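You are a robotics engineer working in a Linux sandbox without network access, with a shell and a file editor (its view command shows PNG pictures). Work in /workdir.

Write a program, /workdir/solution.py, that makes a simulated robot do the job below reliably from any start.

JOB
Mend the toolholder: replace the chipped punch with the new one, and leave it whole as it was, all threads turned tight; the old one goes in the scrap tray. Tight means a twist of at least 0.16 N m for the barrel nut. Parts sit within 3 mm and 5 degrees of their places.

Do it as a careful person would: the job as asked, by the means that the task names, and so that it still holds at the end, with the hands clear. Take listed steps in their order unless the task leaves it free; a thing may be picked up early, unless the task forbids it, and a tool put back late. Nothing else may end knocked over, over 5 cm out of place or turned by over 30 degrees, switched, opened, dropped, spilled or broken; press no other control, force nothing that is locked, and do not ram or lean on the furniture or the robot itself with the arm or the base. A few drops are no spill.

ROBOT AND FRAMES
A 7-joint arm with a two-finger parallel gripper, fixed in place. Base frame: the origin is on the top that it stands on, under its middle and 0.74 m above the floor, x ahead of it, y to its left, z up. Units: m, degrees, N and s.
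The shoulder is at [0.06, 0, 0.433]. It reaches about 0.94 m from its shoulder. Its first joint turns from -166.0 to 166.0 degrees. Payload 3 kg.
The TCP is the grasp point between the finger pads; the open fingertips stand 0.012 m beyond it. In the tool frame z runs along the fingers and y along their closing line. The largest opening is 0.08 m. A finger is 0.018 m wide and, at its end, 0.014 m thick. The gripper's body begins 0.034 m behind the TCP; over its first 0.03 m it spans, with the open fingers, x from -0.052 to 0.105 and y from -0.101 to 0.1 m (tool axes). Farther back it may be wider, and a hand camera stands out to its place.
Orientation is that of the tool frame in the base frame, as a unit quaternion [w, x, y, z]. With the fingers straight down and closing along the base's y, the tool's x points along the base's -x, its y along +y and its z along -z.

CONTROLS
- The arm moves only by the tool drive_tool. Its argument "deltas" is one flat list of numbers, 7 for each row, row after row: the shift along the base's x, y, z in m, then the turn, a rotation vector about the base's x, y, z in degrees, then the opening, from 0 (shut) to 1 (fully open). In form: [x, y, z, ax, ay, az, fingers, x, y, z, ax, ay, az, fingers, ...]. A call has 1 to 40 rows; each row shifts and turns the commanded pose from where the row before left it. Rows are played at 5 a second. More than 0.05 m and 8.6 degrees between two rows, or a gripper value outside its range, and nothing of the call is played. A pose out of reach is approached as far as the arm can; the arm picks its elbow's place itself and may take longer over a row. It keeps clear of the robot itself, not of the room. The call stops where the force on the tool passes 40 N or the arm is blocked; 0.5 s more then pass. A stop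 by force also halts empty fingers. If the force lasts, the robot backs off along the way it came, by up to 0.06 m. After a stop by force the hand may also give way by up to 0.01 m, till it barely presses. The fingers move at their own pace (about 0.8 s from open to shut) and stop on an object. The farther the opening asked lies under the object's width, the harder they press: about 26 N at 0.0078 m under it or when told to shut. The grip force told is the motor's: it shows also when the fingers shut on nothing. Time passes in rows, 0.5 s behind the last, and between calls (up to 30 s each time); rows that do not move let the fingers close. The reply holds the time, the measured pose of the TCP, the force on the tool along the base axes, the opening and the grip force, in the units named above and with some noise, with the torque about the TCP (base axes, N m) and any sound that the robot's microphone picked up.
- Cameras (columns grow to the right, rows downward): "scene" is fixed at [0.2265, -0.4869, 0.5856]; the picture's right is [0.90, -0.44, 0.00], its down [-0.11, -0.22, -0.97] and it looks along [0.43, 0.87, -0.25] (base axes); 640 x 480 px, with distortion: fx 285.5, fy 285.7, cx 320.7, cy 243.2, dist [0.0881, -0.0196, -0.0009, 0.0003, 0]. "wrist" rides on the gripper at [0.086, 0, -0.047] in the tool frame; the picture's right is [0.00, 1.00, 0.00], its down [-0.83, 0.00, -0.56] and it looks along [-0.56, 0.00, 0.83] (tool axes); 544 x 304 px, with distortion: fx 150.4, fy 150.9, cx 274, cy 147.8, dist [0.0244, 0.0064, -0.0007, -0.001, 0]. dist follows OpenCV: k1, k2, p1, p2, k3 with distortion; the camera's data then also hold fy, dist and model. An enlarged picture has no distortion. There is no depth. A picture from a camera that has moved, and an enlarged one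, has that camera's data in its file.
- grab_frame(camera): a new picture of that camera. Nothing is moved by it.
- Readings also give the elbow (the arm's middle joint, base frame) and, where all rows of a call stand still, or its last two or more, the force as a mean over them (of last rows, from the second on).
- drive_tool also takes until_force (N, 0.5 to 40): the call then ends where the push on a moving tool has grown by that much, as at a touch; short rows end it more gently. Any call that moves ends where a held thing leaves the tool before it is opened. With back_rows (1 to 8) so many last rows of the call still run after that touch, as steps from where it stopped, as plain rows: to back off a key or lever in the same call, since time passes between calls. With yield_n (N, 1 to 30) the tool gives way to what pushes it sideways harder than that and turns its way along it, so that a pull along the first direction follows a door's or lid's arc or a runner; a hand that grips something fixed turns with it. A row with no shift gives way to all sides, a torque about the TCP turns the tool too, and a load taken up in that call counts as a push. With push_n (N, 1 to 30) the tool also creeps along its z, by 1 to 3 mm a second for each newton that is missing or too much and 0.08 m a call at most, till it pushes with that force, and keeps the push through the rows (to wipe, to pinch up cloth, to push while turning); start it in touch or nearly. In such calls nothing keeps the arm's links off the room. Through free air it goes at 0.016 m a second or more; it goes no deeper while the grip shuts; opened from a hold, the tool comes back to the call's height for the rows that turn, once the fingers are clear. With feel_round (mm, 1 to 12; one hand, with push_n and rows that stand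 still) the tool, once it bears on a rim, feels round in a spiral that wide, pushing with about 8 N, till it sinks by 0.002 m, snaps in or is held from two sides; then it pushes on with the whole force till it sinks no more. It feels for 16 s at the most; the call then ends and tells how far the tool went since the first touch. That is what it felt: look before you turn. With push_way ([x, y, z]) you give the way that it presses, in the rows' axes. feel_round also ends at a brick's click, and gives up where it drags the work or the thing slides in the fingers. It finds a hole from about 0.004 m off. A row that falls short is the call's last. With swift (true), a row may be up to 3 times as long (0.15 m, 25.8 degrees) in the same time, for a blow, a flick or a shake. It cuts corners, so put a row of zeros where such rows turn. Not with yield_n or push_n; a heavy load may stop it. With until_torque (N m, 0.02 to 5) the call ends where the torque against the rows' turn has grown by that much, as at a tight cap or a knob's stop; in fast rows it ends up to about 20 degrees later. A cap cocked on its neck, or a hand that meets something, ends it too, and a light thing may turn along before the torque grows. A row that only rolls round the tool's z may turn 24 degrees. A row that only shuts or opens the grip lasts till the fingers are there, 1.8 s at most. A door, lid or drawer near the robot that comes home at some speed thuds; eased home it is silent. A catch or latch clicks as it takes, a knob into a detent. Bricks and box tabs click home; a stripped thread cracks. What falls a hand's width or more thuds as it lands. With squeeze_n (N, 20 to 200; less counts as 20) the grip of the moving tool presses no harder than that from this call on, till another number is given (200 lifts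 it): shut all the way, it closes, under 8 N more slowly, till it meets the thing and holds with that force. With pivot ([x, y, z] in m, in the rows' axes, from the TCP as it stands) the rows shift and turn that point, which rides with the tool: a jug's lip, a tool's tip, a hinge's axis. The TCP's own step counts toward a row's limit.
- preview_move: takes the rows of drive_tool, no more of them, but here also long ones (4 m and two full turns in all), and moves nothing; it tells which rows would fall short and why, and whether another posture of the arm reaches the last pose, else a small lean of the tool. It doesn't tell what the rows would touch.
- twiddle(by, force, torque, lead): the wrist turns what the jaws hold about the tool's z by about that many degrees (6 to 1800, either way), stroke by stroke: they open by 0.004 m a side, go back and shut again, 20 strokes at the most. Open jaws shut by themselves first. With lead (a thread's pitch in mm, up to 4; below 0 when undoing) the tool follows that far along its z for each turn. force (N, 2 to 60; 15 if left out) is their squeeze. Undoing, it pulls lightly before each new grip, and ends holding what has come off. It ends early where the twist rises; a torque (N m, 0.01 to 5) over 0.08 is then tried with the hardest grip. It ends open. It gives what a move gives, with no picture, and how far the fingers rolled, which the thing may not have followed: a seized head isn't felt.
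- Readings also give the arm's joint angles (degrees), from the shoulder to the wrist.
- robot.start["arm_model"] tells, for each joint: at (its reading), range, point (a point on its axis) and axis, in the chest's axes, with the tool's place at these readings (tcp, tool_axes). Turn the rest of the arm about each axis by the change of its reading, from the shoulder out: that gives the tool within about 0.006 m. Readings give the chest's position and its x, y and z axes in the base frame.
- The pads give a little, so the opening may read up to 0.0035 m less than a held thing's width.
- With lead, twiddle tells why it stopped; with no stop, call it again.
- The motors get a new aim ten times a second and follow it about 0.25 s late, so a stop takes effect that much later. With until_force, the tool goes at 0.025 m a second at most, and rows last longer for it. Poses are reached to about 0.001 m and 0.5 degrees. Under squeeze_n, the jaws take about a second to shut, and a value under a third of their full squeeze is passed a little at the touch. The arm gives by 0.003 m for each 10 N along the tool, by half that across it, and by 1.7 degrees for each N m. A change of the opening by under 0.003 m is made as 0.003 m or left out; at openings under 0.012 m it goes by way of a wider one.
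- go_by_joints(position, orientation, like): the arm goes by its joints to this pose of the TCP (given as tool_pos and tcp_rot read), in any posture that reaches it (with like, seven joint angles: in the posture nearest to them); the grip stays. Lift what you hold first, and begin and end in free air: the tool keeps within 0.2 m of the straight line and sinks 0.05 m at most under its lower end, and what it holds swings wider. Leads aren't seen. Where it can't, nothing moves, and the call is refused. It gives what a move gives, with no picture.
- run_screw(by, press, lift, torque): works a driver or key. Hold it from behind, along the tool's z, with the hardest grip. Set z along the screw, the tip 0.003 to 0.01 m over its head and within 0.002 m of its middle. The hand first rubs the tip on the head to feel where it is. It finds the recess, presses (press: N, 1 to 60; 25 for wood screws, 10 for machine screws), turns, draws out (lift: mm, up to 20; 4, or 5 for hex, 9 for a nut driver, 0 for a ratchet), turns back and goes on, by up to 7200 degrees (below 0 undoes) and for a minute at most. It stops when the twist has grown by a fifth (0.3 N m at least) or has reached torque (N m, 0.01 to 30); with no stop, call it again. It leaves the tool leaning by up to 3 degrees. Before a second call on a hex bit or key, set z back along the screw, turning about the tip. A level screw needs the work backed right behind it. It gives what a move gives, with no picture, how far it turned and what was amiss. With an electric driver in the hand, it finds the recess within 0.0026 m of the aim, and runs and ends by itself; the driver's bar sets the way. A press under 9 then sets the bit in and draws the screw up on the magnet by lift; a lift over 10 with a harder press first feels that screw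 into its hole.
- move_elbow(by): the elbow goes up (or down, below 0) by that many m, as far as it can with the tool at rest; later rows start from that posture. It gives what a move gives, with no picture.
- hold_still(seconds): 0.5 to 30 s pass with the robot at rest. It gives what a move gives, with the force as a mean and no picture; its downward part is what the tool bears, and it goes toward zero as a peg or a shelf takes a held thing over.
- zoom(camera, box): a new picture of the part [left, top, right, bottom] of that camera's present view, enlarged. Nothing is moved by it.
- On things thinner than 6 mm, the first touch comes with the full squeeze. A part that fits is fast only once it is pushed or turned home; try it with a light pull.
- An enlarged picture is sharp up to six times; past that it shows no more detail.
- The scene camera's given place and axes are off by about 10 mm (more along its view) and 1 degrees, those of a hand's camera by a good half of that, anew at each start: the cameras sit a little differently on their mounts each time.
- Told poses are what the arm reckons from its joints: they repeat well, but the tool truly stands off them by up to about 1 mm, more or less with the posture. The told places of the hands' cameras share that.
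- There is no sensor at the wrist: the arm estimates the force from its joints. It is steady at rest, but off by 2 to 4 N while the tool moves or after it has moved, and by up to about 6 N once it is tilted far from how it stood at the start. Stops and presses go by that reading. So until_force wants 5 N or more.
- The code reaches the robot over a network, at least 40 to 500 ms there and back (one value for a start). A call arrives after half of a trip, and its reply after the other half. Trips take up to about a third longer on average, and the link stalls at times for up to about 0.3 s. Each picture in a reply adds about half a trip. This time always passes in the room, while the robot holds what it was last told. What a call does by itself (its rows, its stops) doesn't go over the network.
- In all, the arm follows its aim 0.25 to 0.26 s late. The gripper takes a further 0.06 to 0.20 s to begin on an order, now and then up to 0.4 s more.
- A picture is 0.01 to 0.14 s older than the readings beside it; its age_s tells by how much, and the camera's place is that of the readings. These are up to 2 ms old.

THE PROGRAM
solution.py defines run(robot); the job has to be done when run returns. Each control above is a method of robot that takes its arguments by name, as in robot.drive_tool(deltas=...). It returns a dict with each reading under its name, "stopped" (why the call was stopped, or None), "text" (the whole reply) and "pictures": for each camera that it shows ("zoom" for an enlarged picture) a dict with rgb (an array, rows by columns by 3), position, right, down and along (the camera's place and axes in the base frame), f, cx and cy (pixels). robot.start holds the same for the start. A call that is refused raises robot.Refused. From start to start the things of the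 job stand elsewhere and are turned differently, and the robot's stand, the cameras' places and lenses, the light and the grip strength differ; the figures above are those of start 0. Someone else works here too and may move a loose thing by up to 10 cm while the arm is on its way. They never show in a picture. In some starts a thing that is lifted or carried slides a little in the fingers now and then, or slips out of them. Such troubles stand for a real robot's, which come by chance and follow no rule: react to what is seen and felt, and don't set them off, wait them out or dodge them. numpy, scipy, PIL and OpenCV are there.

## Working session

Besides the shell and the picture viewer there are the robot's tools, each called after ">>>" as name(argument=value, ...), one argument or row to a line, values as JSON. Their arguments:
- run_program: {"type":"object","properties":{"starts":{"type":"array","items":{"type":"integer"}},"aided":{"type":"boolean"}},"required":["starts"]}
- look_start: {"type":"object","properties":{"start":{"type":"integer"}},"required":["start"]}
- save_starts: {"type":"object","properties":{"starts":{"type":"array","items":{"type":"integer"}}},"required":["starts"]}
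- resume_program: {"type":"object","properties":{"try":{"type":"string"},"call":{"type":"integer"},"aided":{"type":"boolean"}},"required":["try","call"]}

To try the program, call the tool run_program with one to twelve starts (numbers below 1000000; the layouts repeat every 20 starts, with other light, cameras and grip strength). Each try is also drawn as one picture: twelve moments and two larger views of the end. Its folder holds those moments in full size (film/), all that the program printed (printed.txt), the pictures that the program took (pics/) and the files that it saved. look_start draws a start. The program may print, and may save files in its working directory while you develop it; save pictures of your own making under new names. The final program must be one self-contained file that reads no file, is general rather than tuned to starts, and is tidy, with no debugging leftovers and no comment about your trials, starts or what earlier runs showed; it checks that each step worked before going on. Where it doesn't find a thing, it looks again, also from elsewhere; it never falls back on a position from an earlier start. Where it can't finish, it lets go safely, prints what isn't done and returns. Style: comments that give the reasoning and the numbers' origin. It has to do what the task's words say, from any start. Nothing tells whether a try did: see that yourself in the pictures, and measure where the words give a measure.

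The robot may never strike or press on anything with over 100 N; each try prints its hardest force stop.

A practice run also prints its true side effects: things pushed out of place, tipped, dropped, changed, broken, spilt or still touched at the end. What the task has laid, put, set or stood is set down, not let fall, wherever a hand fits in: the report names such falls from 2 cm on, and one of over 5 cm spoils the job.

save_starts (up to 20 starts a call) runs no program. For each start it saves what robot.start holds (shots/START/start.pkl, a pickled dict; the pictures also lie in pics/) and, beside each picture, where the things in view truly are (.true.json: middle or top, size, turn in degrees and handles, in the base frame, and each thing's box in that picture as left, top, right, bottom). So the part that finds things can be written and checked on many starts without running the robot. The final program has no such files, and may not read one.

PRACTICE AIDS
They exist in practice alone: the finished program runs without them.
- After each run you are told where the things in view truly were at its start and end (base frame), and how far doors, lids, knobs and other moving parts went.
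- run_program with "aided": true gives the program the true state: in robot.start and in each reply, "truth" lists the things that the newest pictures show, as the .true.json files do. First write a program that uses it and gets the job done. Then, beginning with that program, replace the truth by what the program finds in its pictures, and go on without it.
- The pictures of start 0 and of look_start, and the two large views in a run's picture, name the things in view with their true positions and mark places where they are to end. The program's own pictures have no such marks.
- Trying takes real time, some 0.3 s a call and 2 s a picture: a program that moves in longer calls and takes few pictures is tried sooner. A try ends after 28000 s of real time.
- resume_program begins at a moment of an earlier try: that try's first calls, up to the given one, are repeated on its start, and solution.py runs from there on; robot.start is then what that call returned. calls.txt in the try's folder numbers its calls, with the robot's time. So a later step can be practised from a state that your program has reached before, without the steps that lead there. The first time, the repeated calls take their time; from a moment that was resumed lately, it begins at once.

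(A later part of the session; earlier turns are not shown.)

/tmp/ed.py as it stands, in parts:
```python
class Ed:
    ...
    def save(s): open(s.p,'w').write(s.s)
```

View /workdir/runs/042_start1023/film.png

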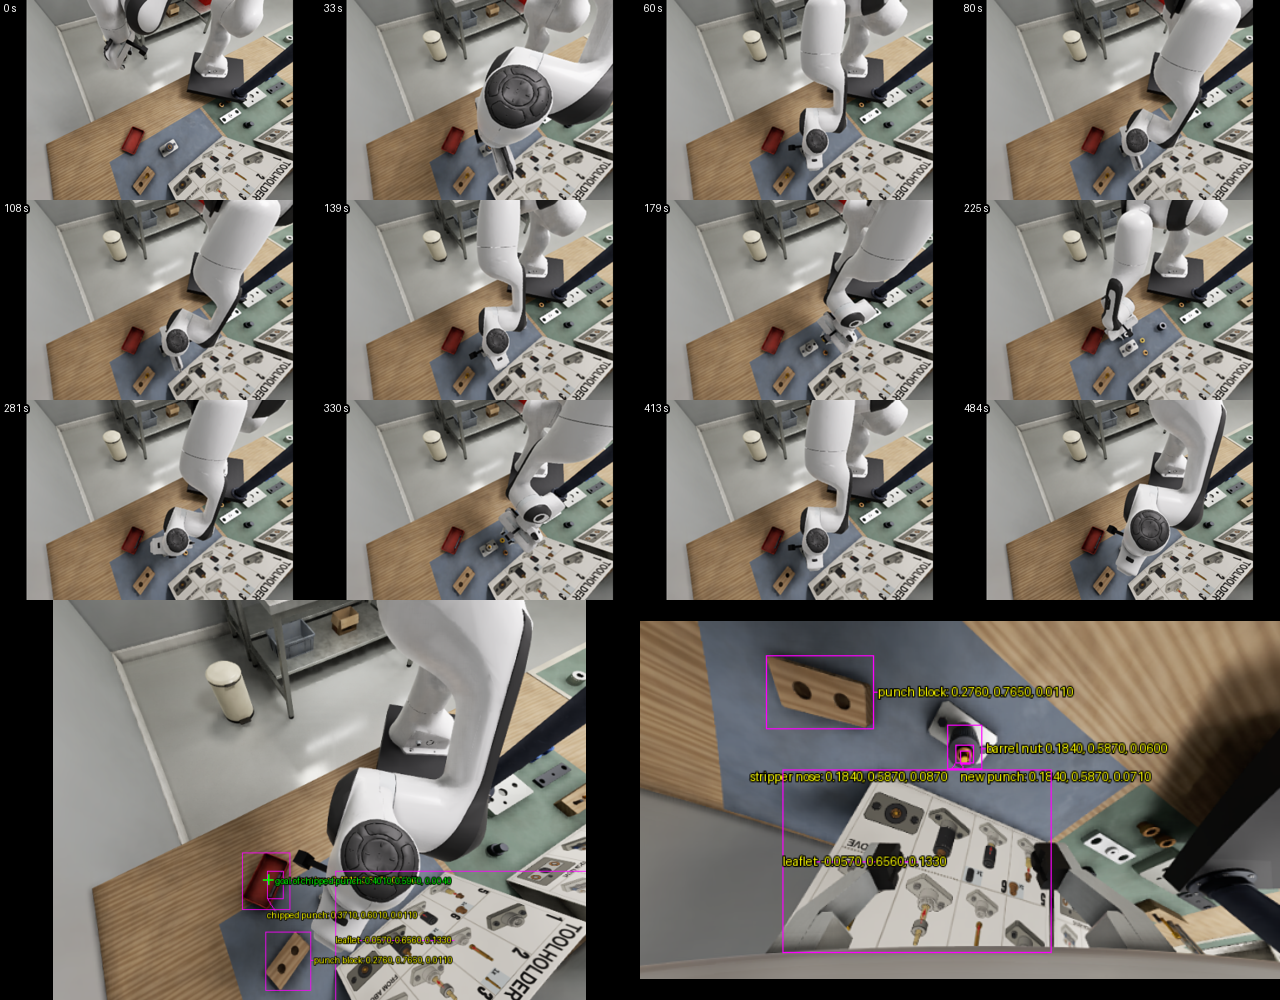

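View /workdir/runs/042_start1014/film.png

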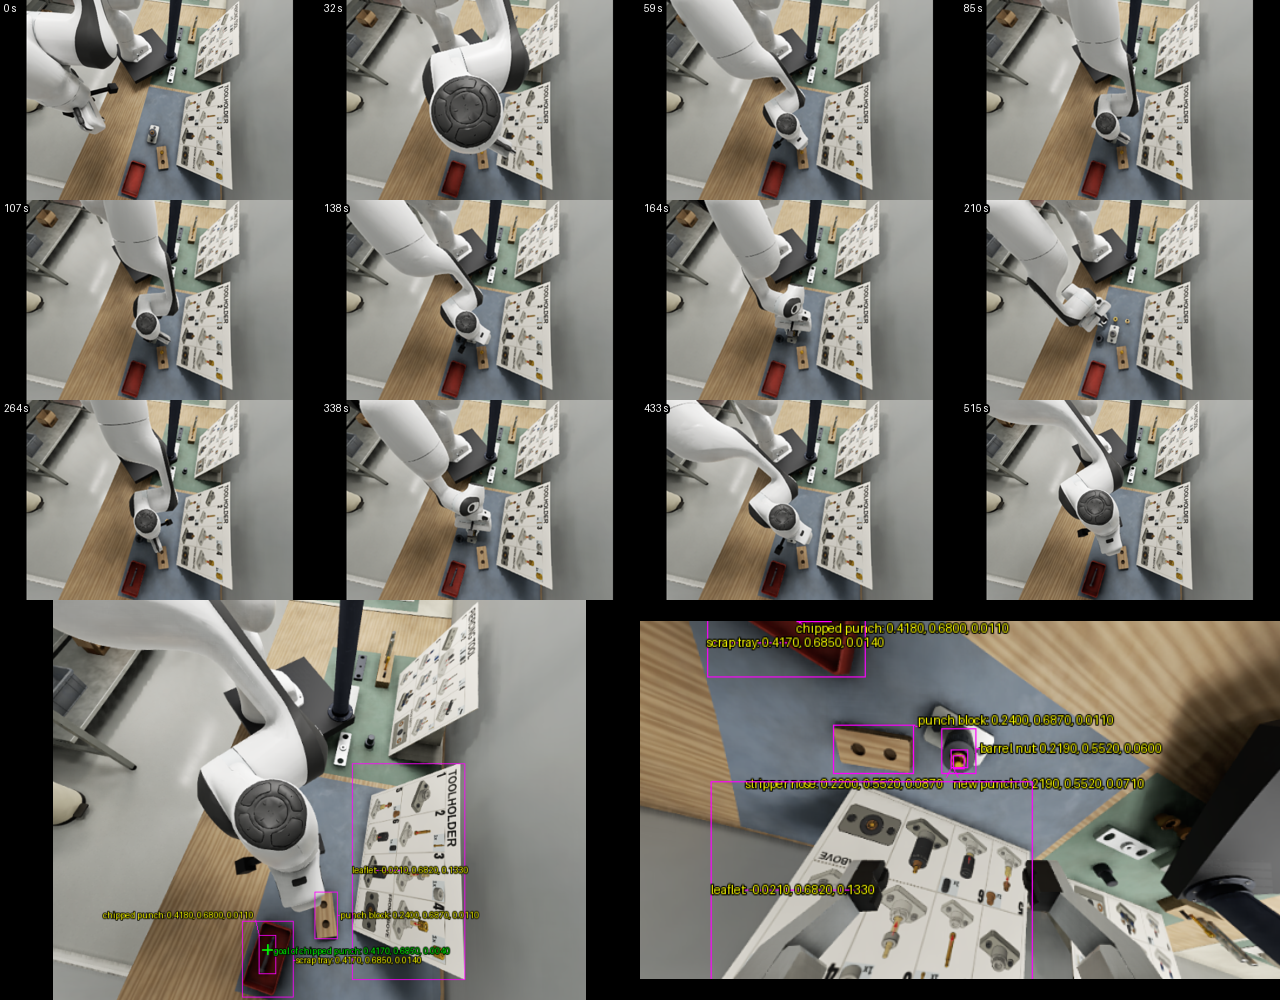

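View /workdir/runs/042_start1022/film.png

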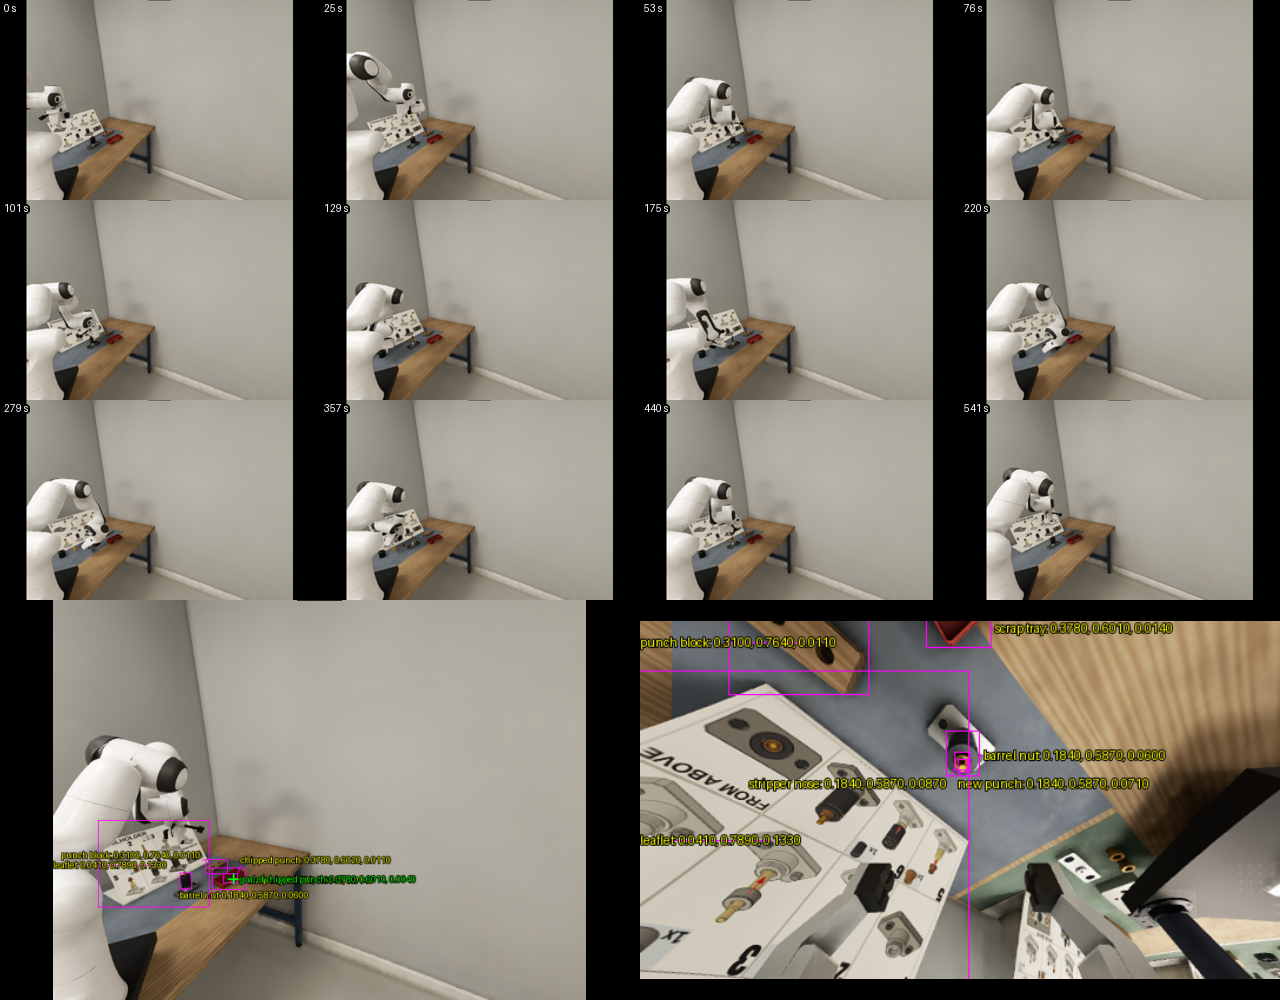

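```bash
cd /workdir && for d in runs/041_* runs/042_*; do echo "$d: $(tr '\n' '|' < $d/printed.txt | cut -c1-330)"; done; echo; ls runs/042_start1014; grep -n -i -E "force|stop" runs/042_start1014/calls.txt | cut -c1-200 | head -20
```

```text
runs/041_start1000: Setback: a part slipped out of the fingers.|Done: punch replaced, barrel nut tightened with about 0.53 N m.|
runs/041_start1001: Setback: a part slipped out of the fingers.|Setback: a part slipped out of the fingers.|Setback: a part slipped out of the fingers.|Setback: the punch collar has to be gripped anew.|Setback: a part slipped out of the fingers.|Done: punch replaced, barrel nut tightened with about 0.30 N m.|
runs/041_start1002: Setback: a part slipped out of the fingers.|Done: punch replaced, barrel nut tightened with about 0.40 N m.|
runs/041_start1003: Done: punch replaced, barrel nut tightened with about 0.47 N m.|
runs/041_start1004: Done: punch replaced, barrel nut tightened with about 0.34 N m.|
runs/041_start1005: Setback: a part slipped out of the fingers.|Done: punch replaced, barrel nut tightened with about 0.38 N m.|
runs/041_start1006: Done: punch replaced, barrel nut tightened with about 0.45 N m.|
runs/041_start1007: Done: punch replaced, barrel nut tightened with about 0.50 N m.|
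runs/041_start1008: Setback: the punch collar is not where it was.|Done: punch replaced, barrel nut tightened with about 0.36 N m.|
runs/041_start1009: Done: punch replaced, barrel nut tightened with about 0.31 N m.|
runs/041_start1010: Setback: the stripper nose is not where it was.|Setback: a part slipped out of the fingers.|Done: punch replaced, barrel nut tightened with about 0.34 N m.|
runs/041_start1011: Done: punch replaced, barrel nut tightened with about 0.44 N m.|
runs/042_start1012: Done: punch replaced, barrel nut tightened with about 0.34 N m.|
runs/042_start1013: Setback: a part slipped out of the fingers.|Done: punch replaced, barrel nut tightened with about 0.44 N m.|
runs/042_start1014: Setback: a part slipped out of the fingers.|Done: punch replaced, barrel nut tightened with about 0.32 N m.|
runs/042_start1015: Done: punch replaced, barrel nut tightened with about 0.45 N m.|
runs/042_start1016: Setback: the punch collar is not where it was.|Done: punch replaced, barrel nut tightened with about 0.33 N m.|
runs/042_start1017: Done: punch replaced, barrel nut tightened with about 0.28 N m.|
runs/042_start1018: Done: punch replaced, barrel nut tightened with about 0.34 N m.|
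runs/042_start1019: Done: punch replaced, barrel nut tightened with about 0.56 N m.|
runs/042_start1020: Done: punch replaced, barrel nut tightened with about 0.42 N m.|
runs/042_start1021: Done: punch replaced, barrel nut tightened with about 0.30 N m.|
runs/042_start1022: Setback: the stripper spring is not where it was.|Setback: the stripper spring has to be gripped anew.|Done: punch replaced, barrel nut tightened with about 0.46 N m.|
runs/042_start1023: Done: punch replaced, barrel nut tightened with about 0.47 N m.|

calls.txt
film
film.png
pics
printed.txt
solution.py
```

```bash
cd /workdir && ls runs/042_start1023/pics | grep png | tr '\n' ' '; echo; sed -n 1,5p runs/042_start1023/calls.txt | cut -c1-200; grep -n -E "grab_frame|zoom" runs/042_start1023/calls.txt | cut -c1-110 | sed -n 1,200p | awk 'NR%1==0' | tail -70; ls runs/042_start1023/film
```

```text
000_scene.png 000_wrist.png 006_wrist.png 009_wrist.png 013_wrist.png 016_wrist.png 017_zoom.png 021_wrist.png 022_zoom.png 025_wrist.png 026_zoom.png 030_zoom.png 034_zoom.png 037_zoom.png 041_zoom.png 087_zoom.png 092_zoom.png 099_zoom.png 107_zoom.png 112_zoom.png 119_zoom.png 127_zoom.png 132_zoom.png 139_zoom.png 147_zoom.png 153_zoom.png 160_zoom.png 168_zoom.png 172_zoom.png 174_wrist.png 180_zoom.png 183_zoom.png 189_zoom.png 193_zoom.png 202_zoom.png 206_zoom.png 212_zoom.png 215_zoom.png 224_zoom.png 230_zoom.png 235_zoom.png 238_zoom.png 247_zoom.png 251_zoom.png 257_zoom.png 260_zoom.png 269_zoom.png 272_zoom.png 277_zoom.png 280_zoom.png 325_zoom.png 
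1 1.6 s drive_tool
2 4.4 s go_by_joints
3 4.7 s preview_move
4 5.9 s drive_tool
5 6.1 s grab_frame
5:5 6.1 s grab_frame
8:8 10.6 s grab_frame
11:11 17.6 s grab_frame
14:14 21.6 s grab_frame
15:15 21.9 s zoom
18:18 25.1 s grab_frame
19:19 25.4 s zoom
22:22 28.6 s grab_frame
23:23 28.8 s zoom
26:26 36.5 s zoom
29:29 40.1 s zoom
32:32 43.8 s zoom
35:35 47.6 s zoom
71:71 116.5 s zoom
75:75 123.4 s zoom
81:81 132.0 s zoom
88:88 142.9 s zoom
92:92 150.4 s zoom
98:98 159.2 s zoom
105:105 172.6 s zoom
109:109 181.8 s zoom
115:115 190.5 s zoom
122:122 203.8 s zoom
127:127 217.7 s zoom
133:133 226.2 s zoom
140:140 237.3 s zoom
144:144 246.1 s zoom
146:146 247.6 s grab_frame
151:151 258.2 s zoom
154:154 261.6 s zoom
159:159 269.1 s zoom
163:163 275.5 s zoom
171:171 284.6 s zoom
175:175 294.8 s zoom
180:180 301.1 s zoom
183:183 305.2 s zoom
191:191 320.6 s zoom
196:196 333.5 s zoom
201:201 340.3 s zoom
204:204 344.3 s zoom
212:212 358.5 s zoom
216:216 368.3 s zoom
221:221 375.0 s zoom
224:224 379.0 s zoom
232:232 390.2 s zoom
235:235 394.4 s zoom
240:240 401.3 s zoom
243:243 406.0 s zoom
285:285 480.6 s zoom
00_0s.png
01_33s.png
02_60s.png
03_80s.png
04_108s.png
05_139s.png
06_179s.png
07_225s.png
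08_281s.png
09_330s.png
10_413s.png
11_484s.png
```

```bash
cd /workdir && cut -c1-140 runs/042_start1014/calls.txt | sed -n 225,312p
```

```text
225 366.8 s drive_tool
226 368.7 s drive_tool
227 370.0 s drive_tool
228 371.7 s drive_tool
229 371.9 s preview_move
230 372.9 s drive_tool
231 373.0 s zoom
232 373.5 s preview_move
233 375.8 s drive_tool
234 375.9 s zoom
235 376.9 s drive_tool
236 379.5 s drive_tool
237 380.8 s drive_tool
238 382.5 s drive_tool
239 383.8 s drive_tool
240 383.9 s preview_move
241 388.0 s drive_tool
242 388.1 s zoom
243 388.3 s preview_move
244 391.4 s drive_tool
245 391.5 s zoom
246 391.7 s preview_move
247 394.7 s drive_tool
248 394.9 s zoom
249 408.2 s preview_move
250 410.4 s drive_tool
251 410.5 s zoom
252 410.8 s preview_move
253 414.8 s drive_tool
254 414.9 s zoom
255 416.1 s preview_move
256 417.9 s drive_tool
257 418.0 s zoom
258 418.5 s preview_move
259 421.9 s drive_tool
260 422.1 s zoom
261 423.0 s drive_tool
262 425.7 s drive_tool
263 427.1 s drive_tool
264 428.7 s drive_tool
265 428.8 s zoom
266 429.6 s preview_move
267 432.6 s drive_tool
268 432.8 s zoom
269 434.1 s drive_tool
270 439.4 s drive_tool
271 440.9 s drive_tool
272 443.5 s drive_tool
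273 444.8 s drive_tool
274 447.0 s drive_tool
275 449.1 s drive_tool
276 452.1 s drive_tool
277 454.1 s drive_tool
278 456.3 s drive_tool
279 457.6 s drive_tool
280 459.9 s drive_tool
281 461.1 s drive_tool
282 463.6 s drive_tool
283 464.9 s drive_tool
284 467.3 s drive_tool
285 468.5 s drive_tool
286 470.7 s drive_tool
287 472.1 s drive_tool
288 476.3 s drive_tool
289 478.1 s drive_tool
290 480.4 s drive_tool
291 481.7 s drive_tool
292 485.2 s drive_tool
293 486.3 s drive_tool
294 488.5 s drive_tool
295 489.8 s drive_tool
296 493.3 s drive_tool
297 496.5 s drive_tool
298 497.6 s drive_tool
299 498.4 s drive_tool
300 500.8 s drive_tool
301 502.2 s drive_tool
302 503.2 s drive_tool
303 506.4 s drive_tool
304 507.9 s drive_tool
305 508.9 s drive_tool
306 510.7 s drive_tool
307 510.9 s preview_move
308 511.9 s drive_tool
309 512.1 s zoom
310 513.6 s drive_tool
311 515.4 s drive_tool
```

```bash
cd /workdir && python3 - <<'E'
from PIL import Image
p='runs/042_start1023/'
ims=[Image.open(p+'pics/174_wrist.png'),Image.open(p+'pics/172_zoom.png'),Image.open(p+'pics/180_zoom.png'),Image.open(p+'pics/325_zoom.png')]
f=Image.open(p+'film/11_484s.png'); print(f.size,[i.size for i in ims])
W=Image.new('RGB',(1280,900))
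W.paste(ims[0].resize((640,358)),(0,0))
for k,i in enumerate(ims[1:]):
    i=i.copy(); i.thumbnail((425,425)); W.paste(i,(k*427,470))
w,h=f.size
W.paste(f.crop((int(.3*w),int(.55*h),int(.55*w),int(.85*h))).resize((510,460),Image.LANCZOS),(660,0))
W.save('check_1023.png')
E
```

```text
(640, 400) [(544, 304), (544, 307), (544, 307), (544, 307)]
```

View /workdir/check_1023.png

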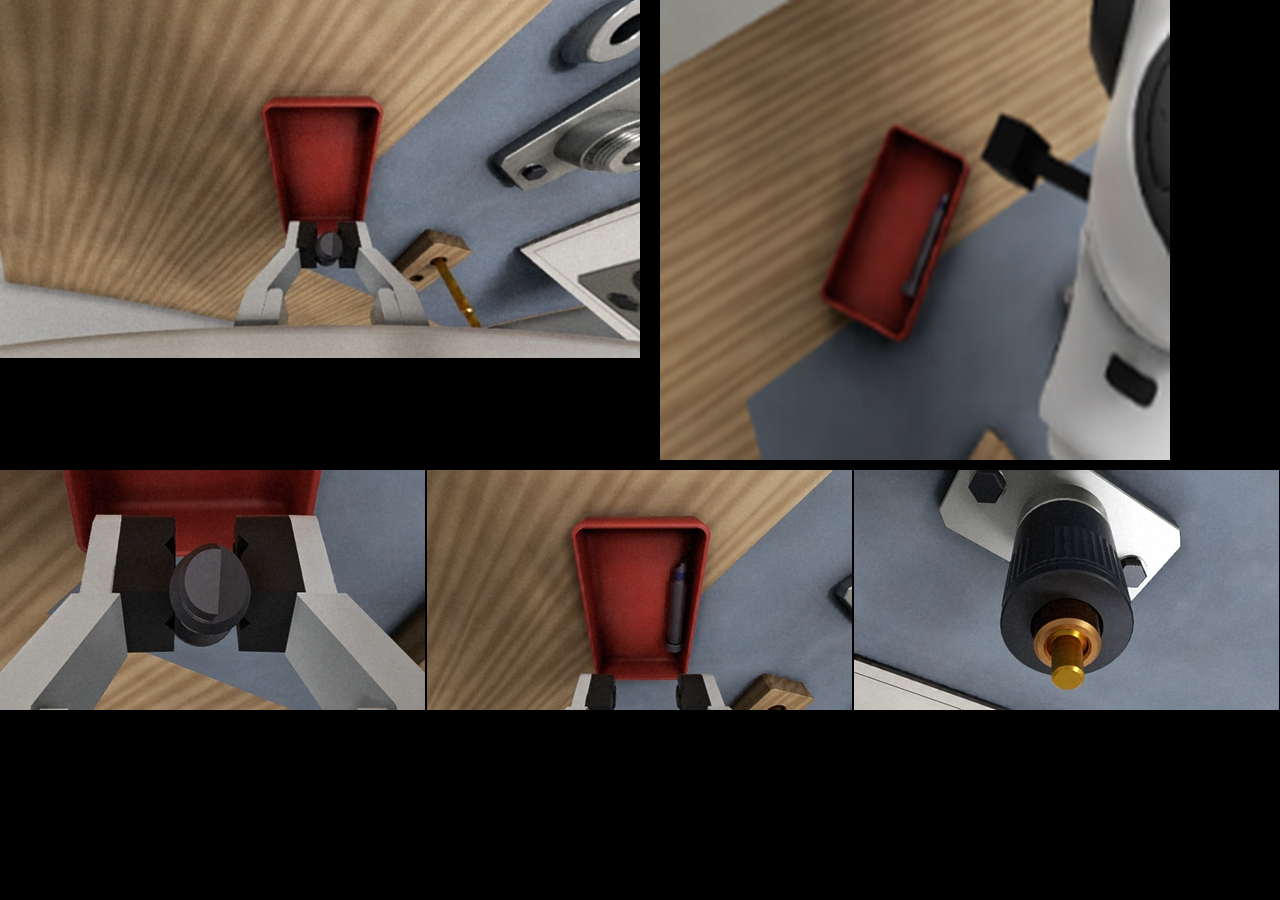

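```bash
cd /workdir && python3 - <<'E'
from PIL import Image, ImageDraw
import glob
ds=sorted(glob.glob('runs/041_*')+glob.glob('runs/042_*'))
W=Image.new('RGB',(6*240,4*230))
for k,d in enumerate(ds):
    f=sorted(glob.glob(d+'/pics/*_zoom.png'))[-1]
    i=Image.open(f); w,h=i.size
    i=i.crop((w//2-160,0,w//2+160,h)).resize((240,230))
    ImageDraw.Draw(i).text((3,3),d[-4:],fill='yellow')
    W.paste(i,(k%6*240,k//6*230))
W.save('check_all24.png')
E
cmp solution.py runs/042_start1023/solution.py && cmp solution.py runs/041_start1000/solution.py && echo unchanged
```

```text
unchanged
```

View /workdir/check_all24.png

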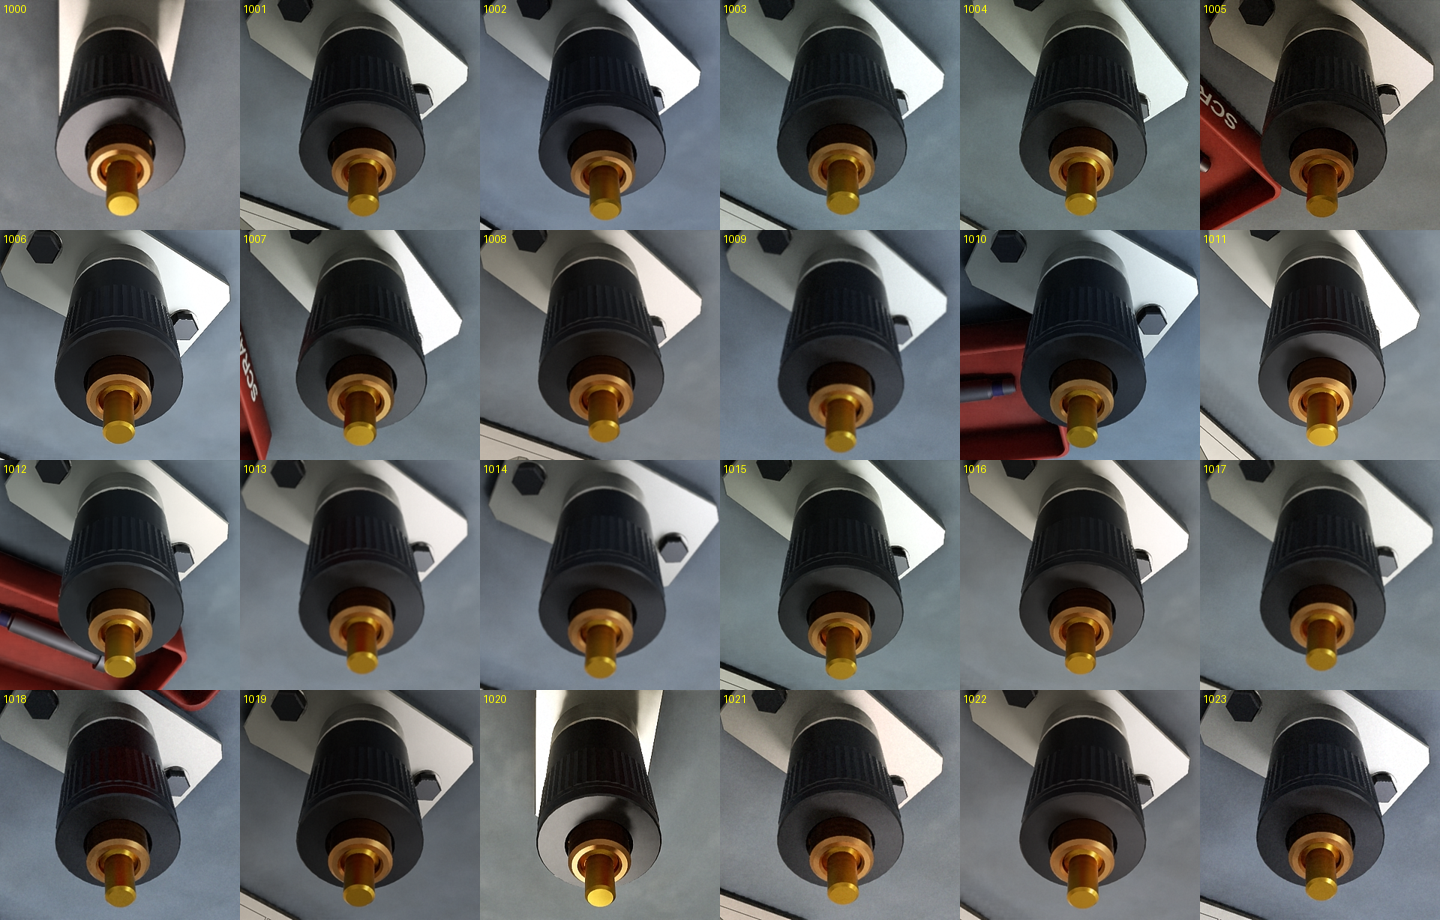

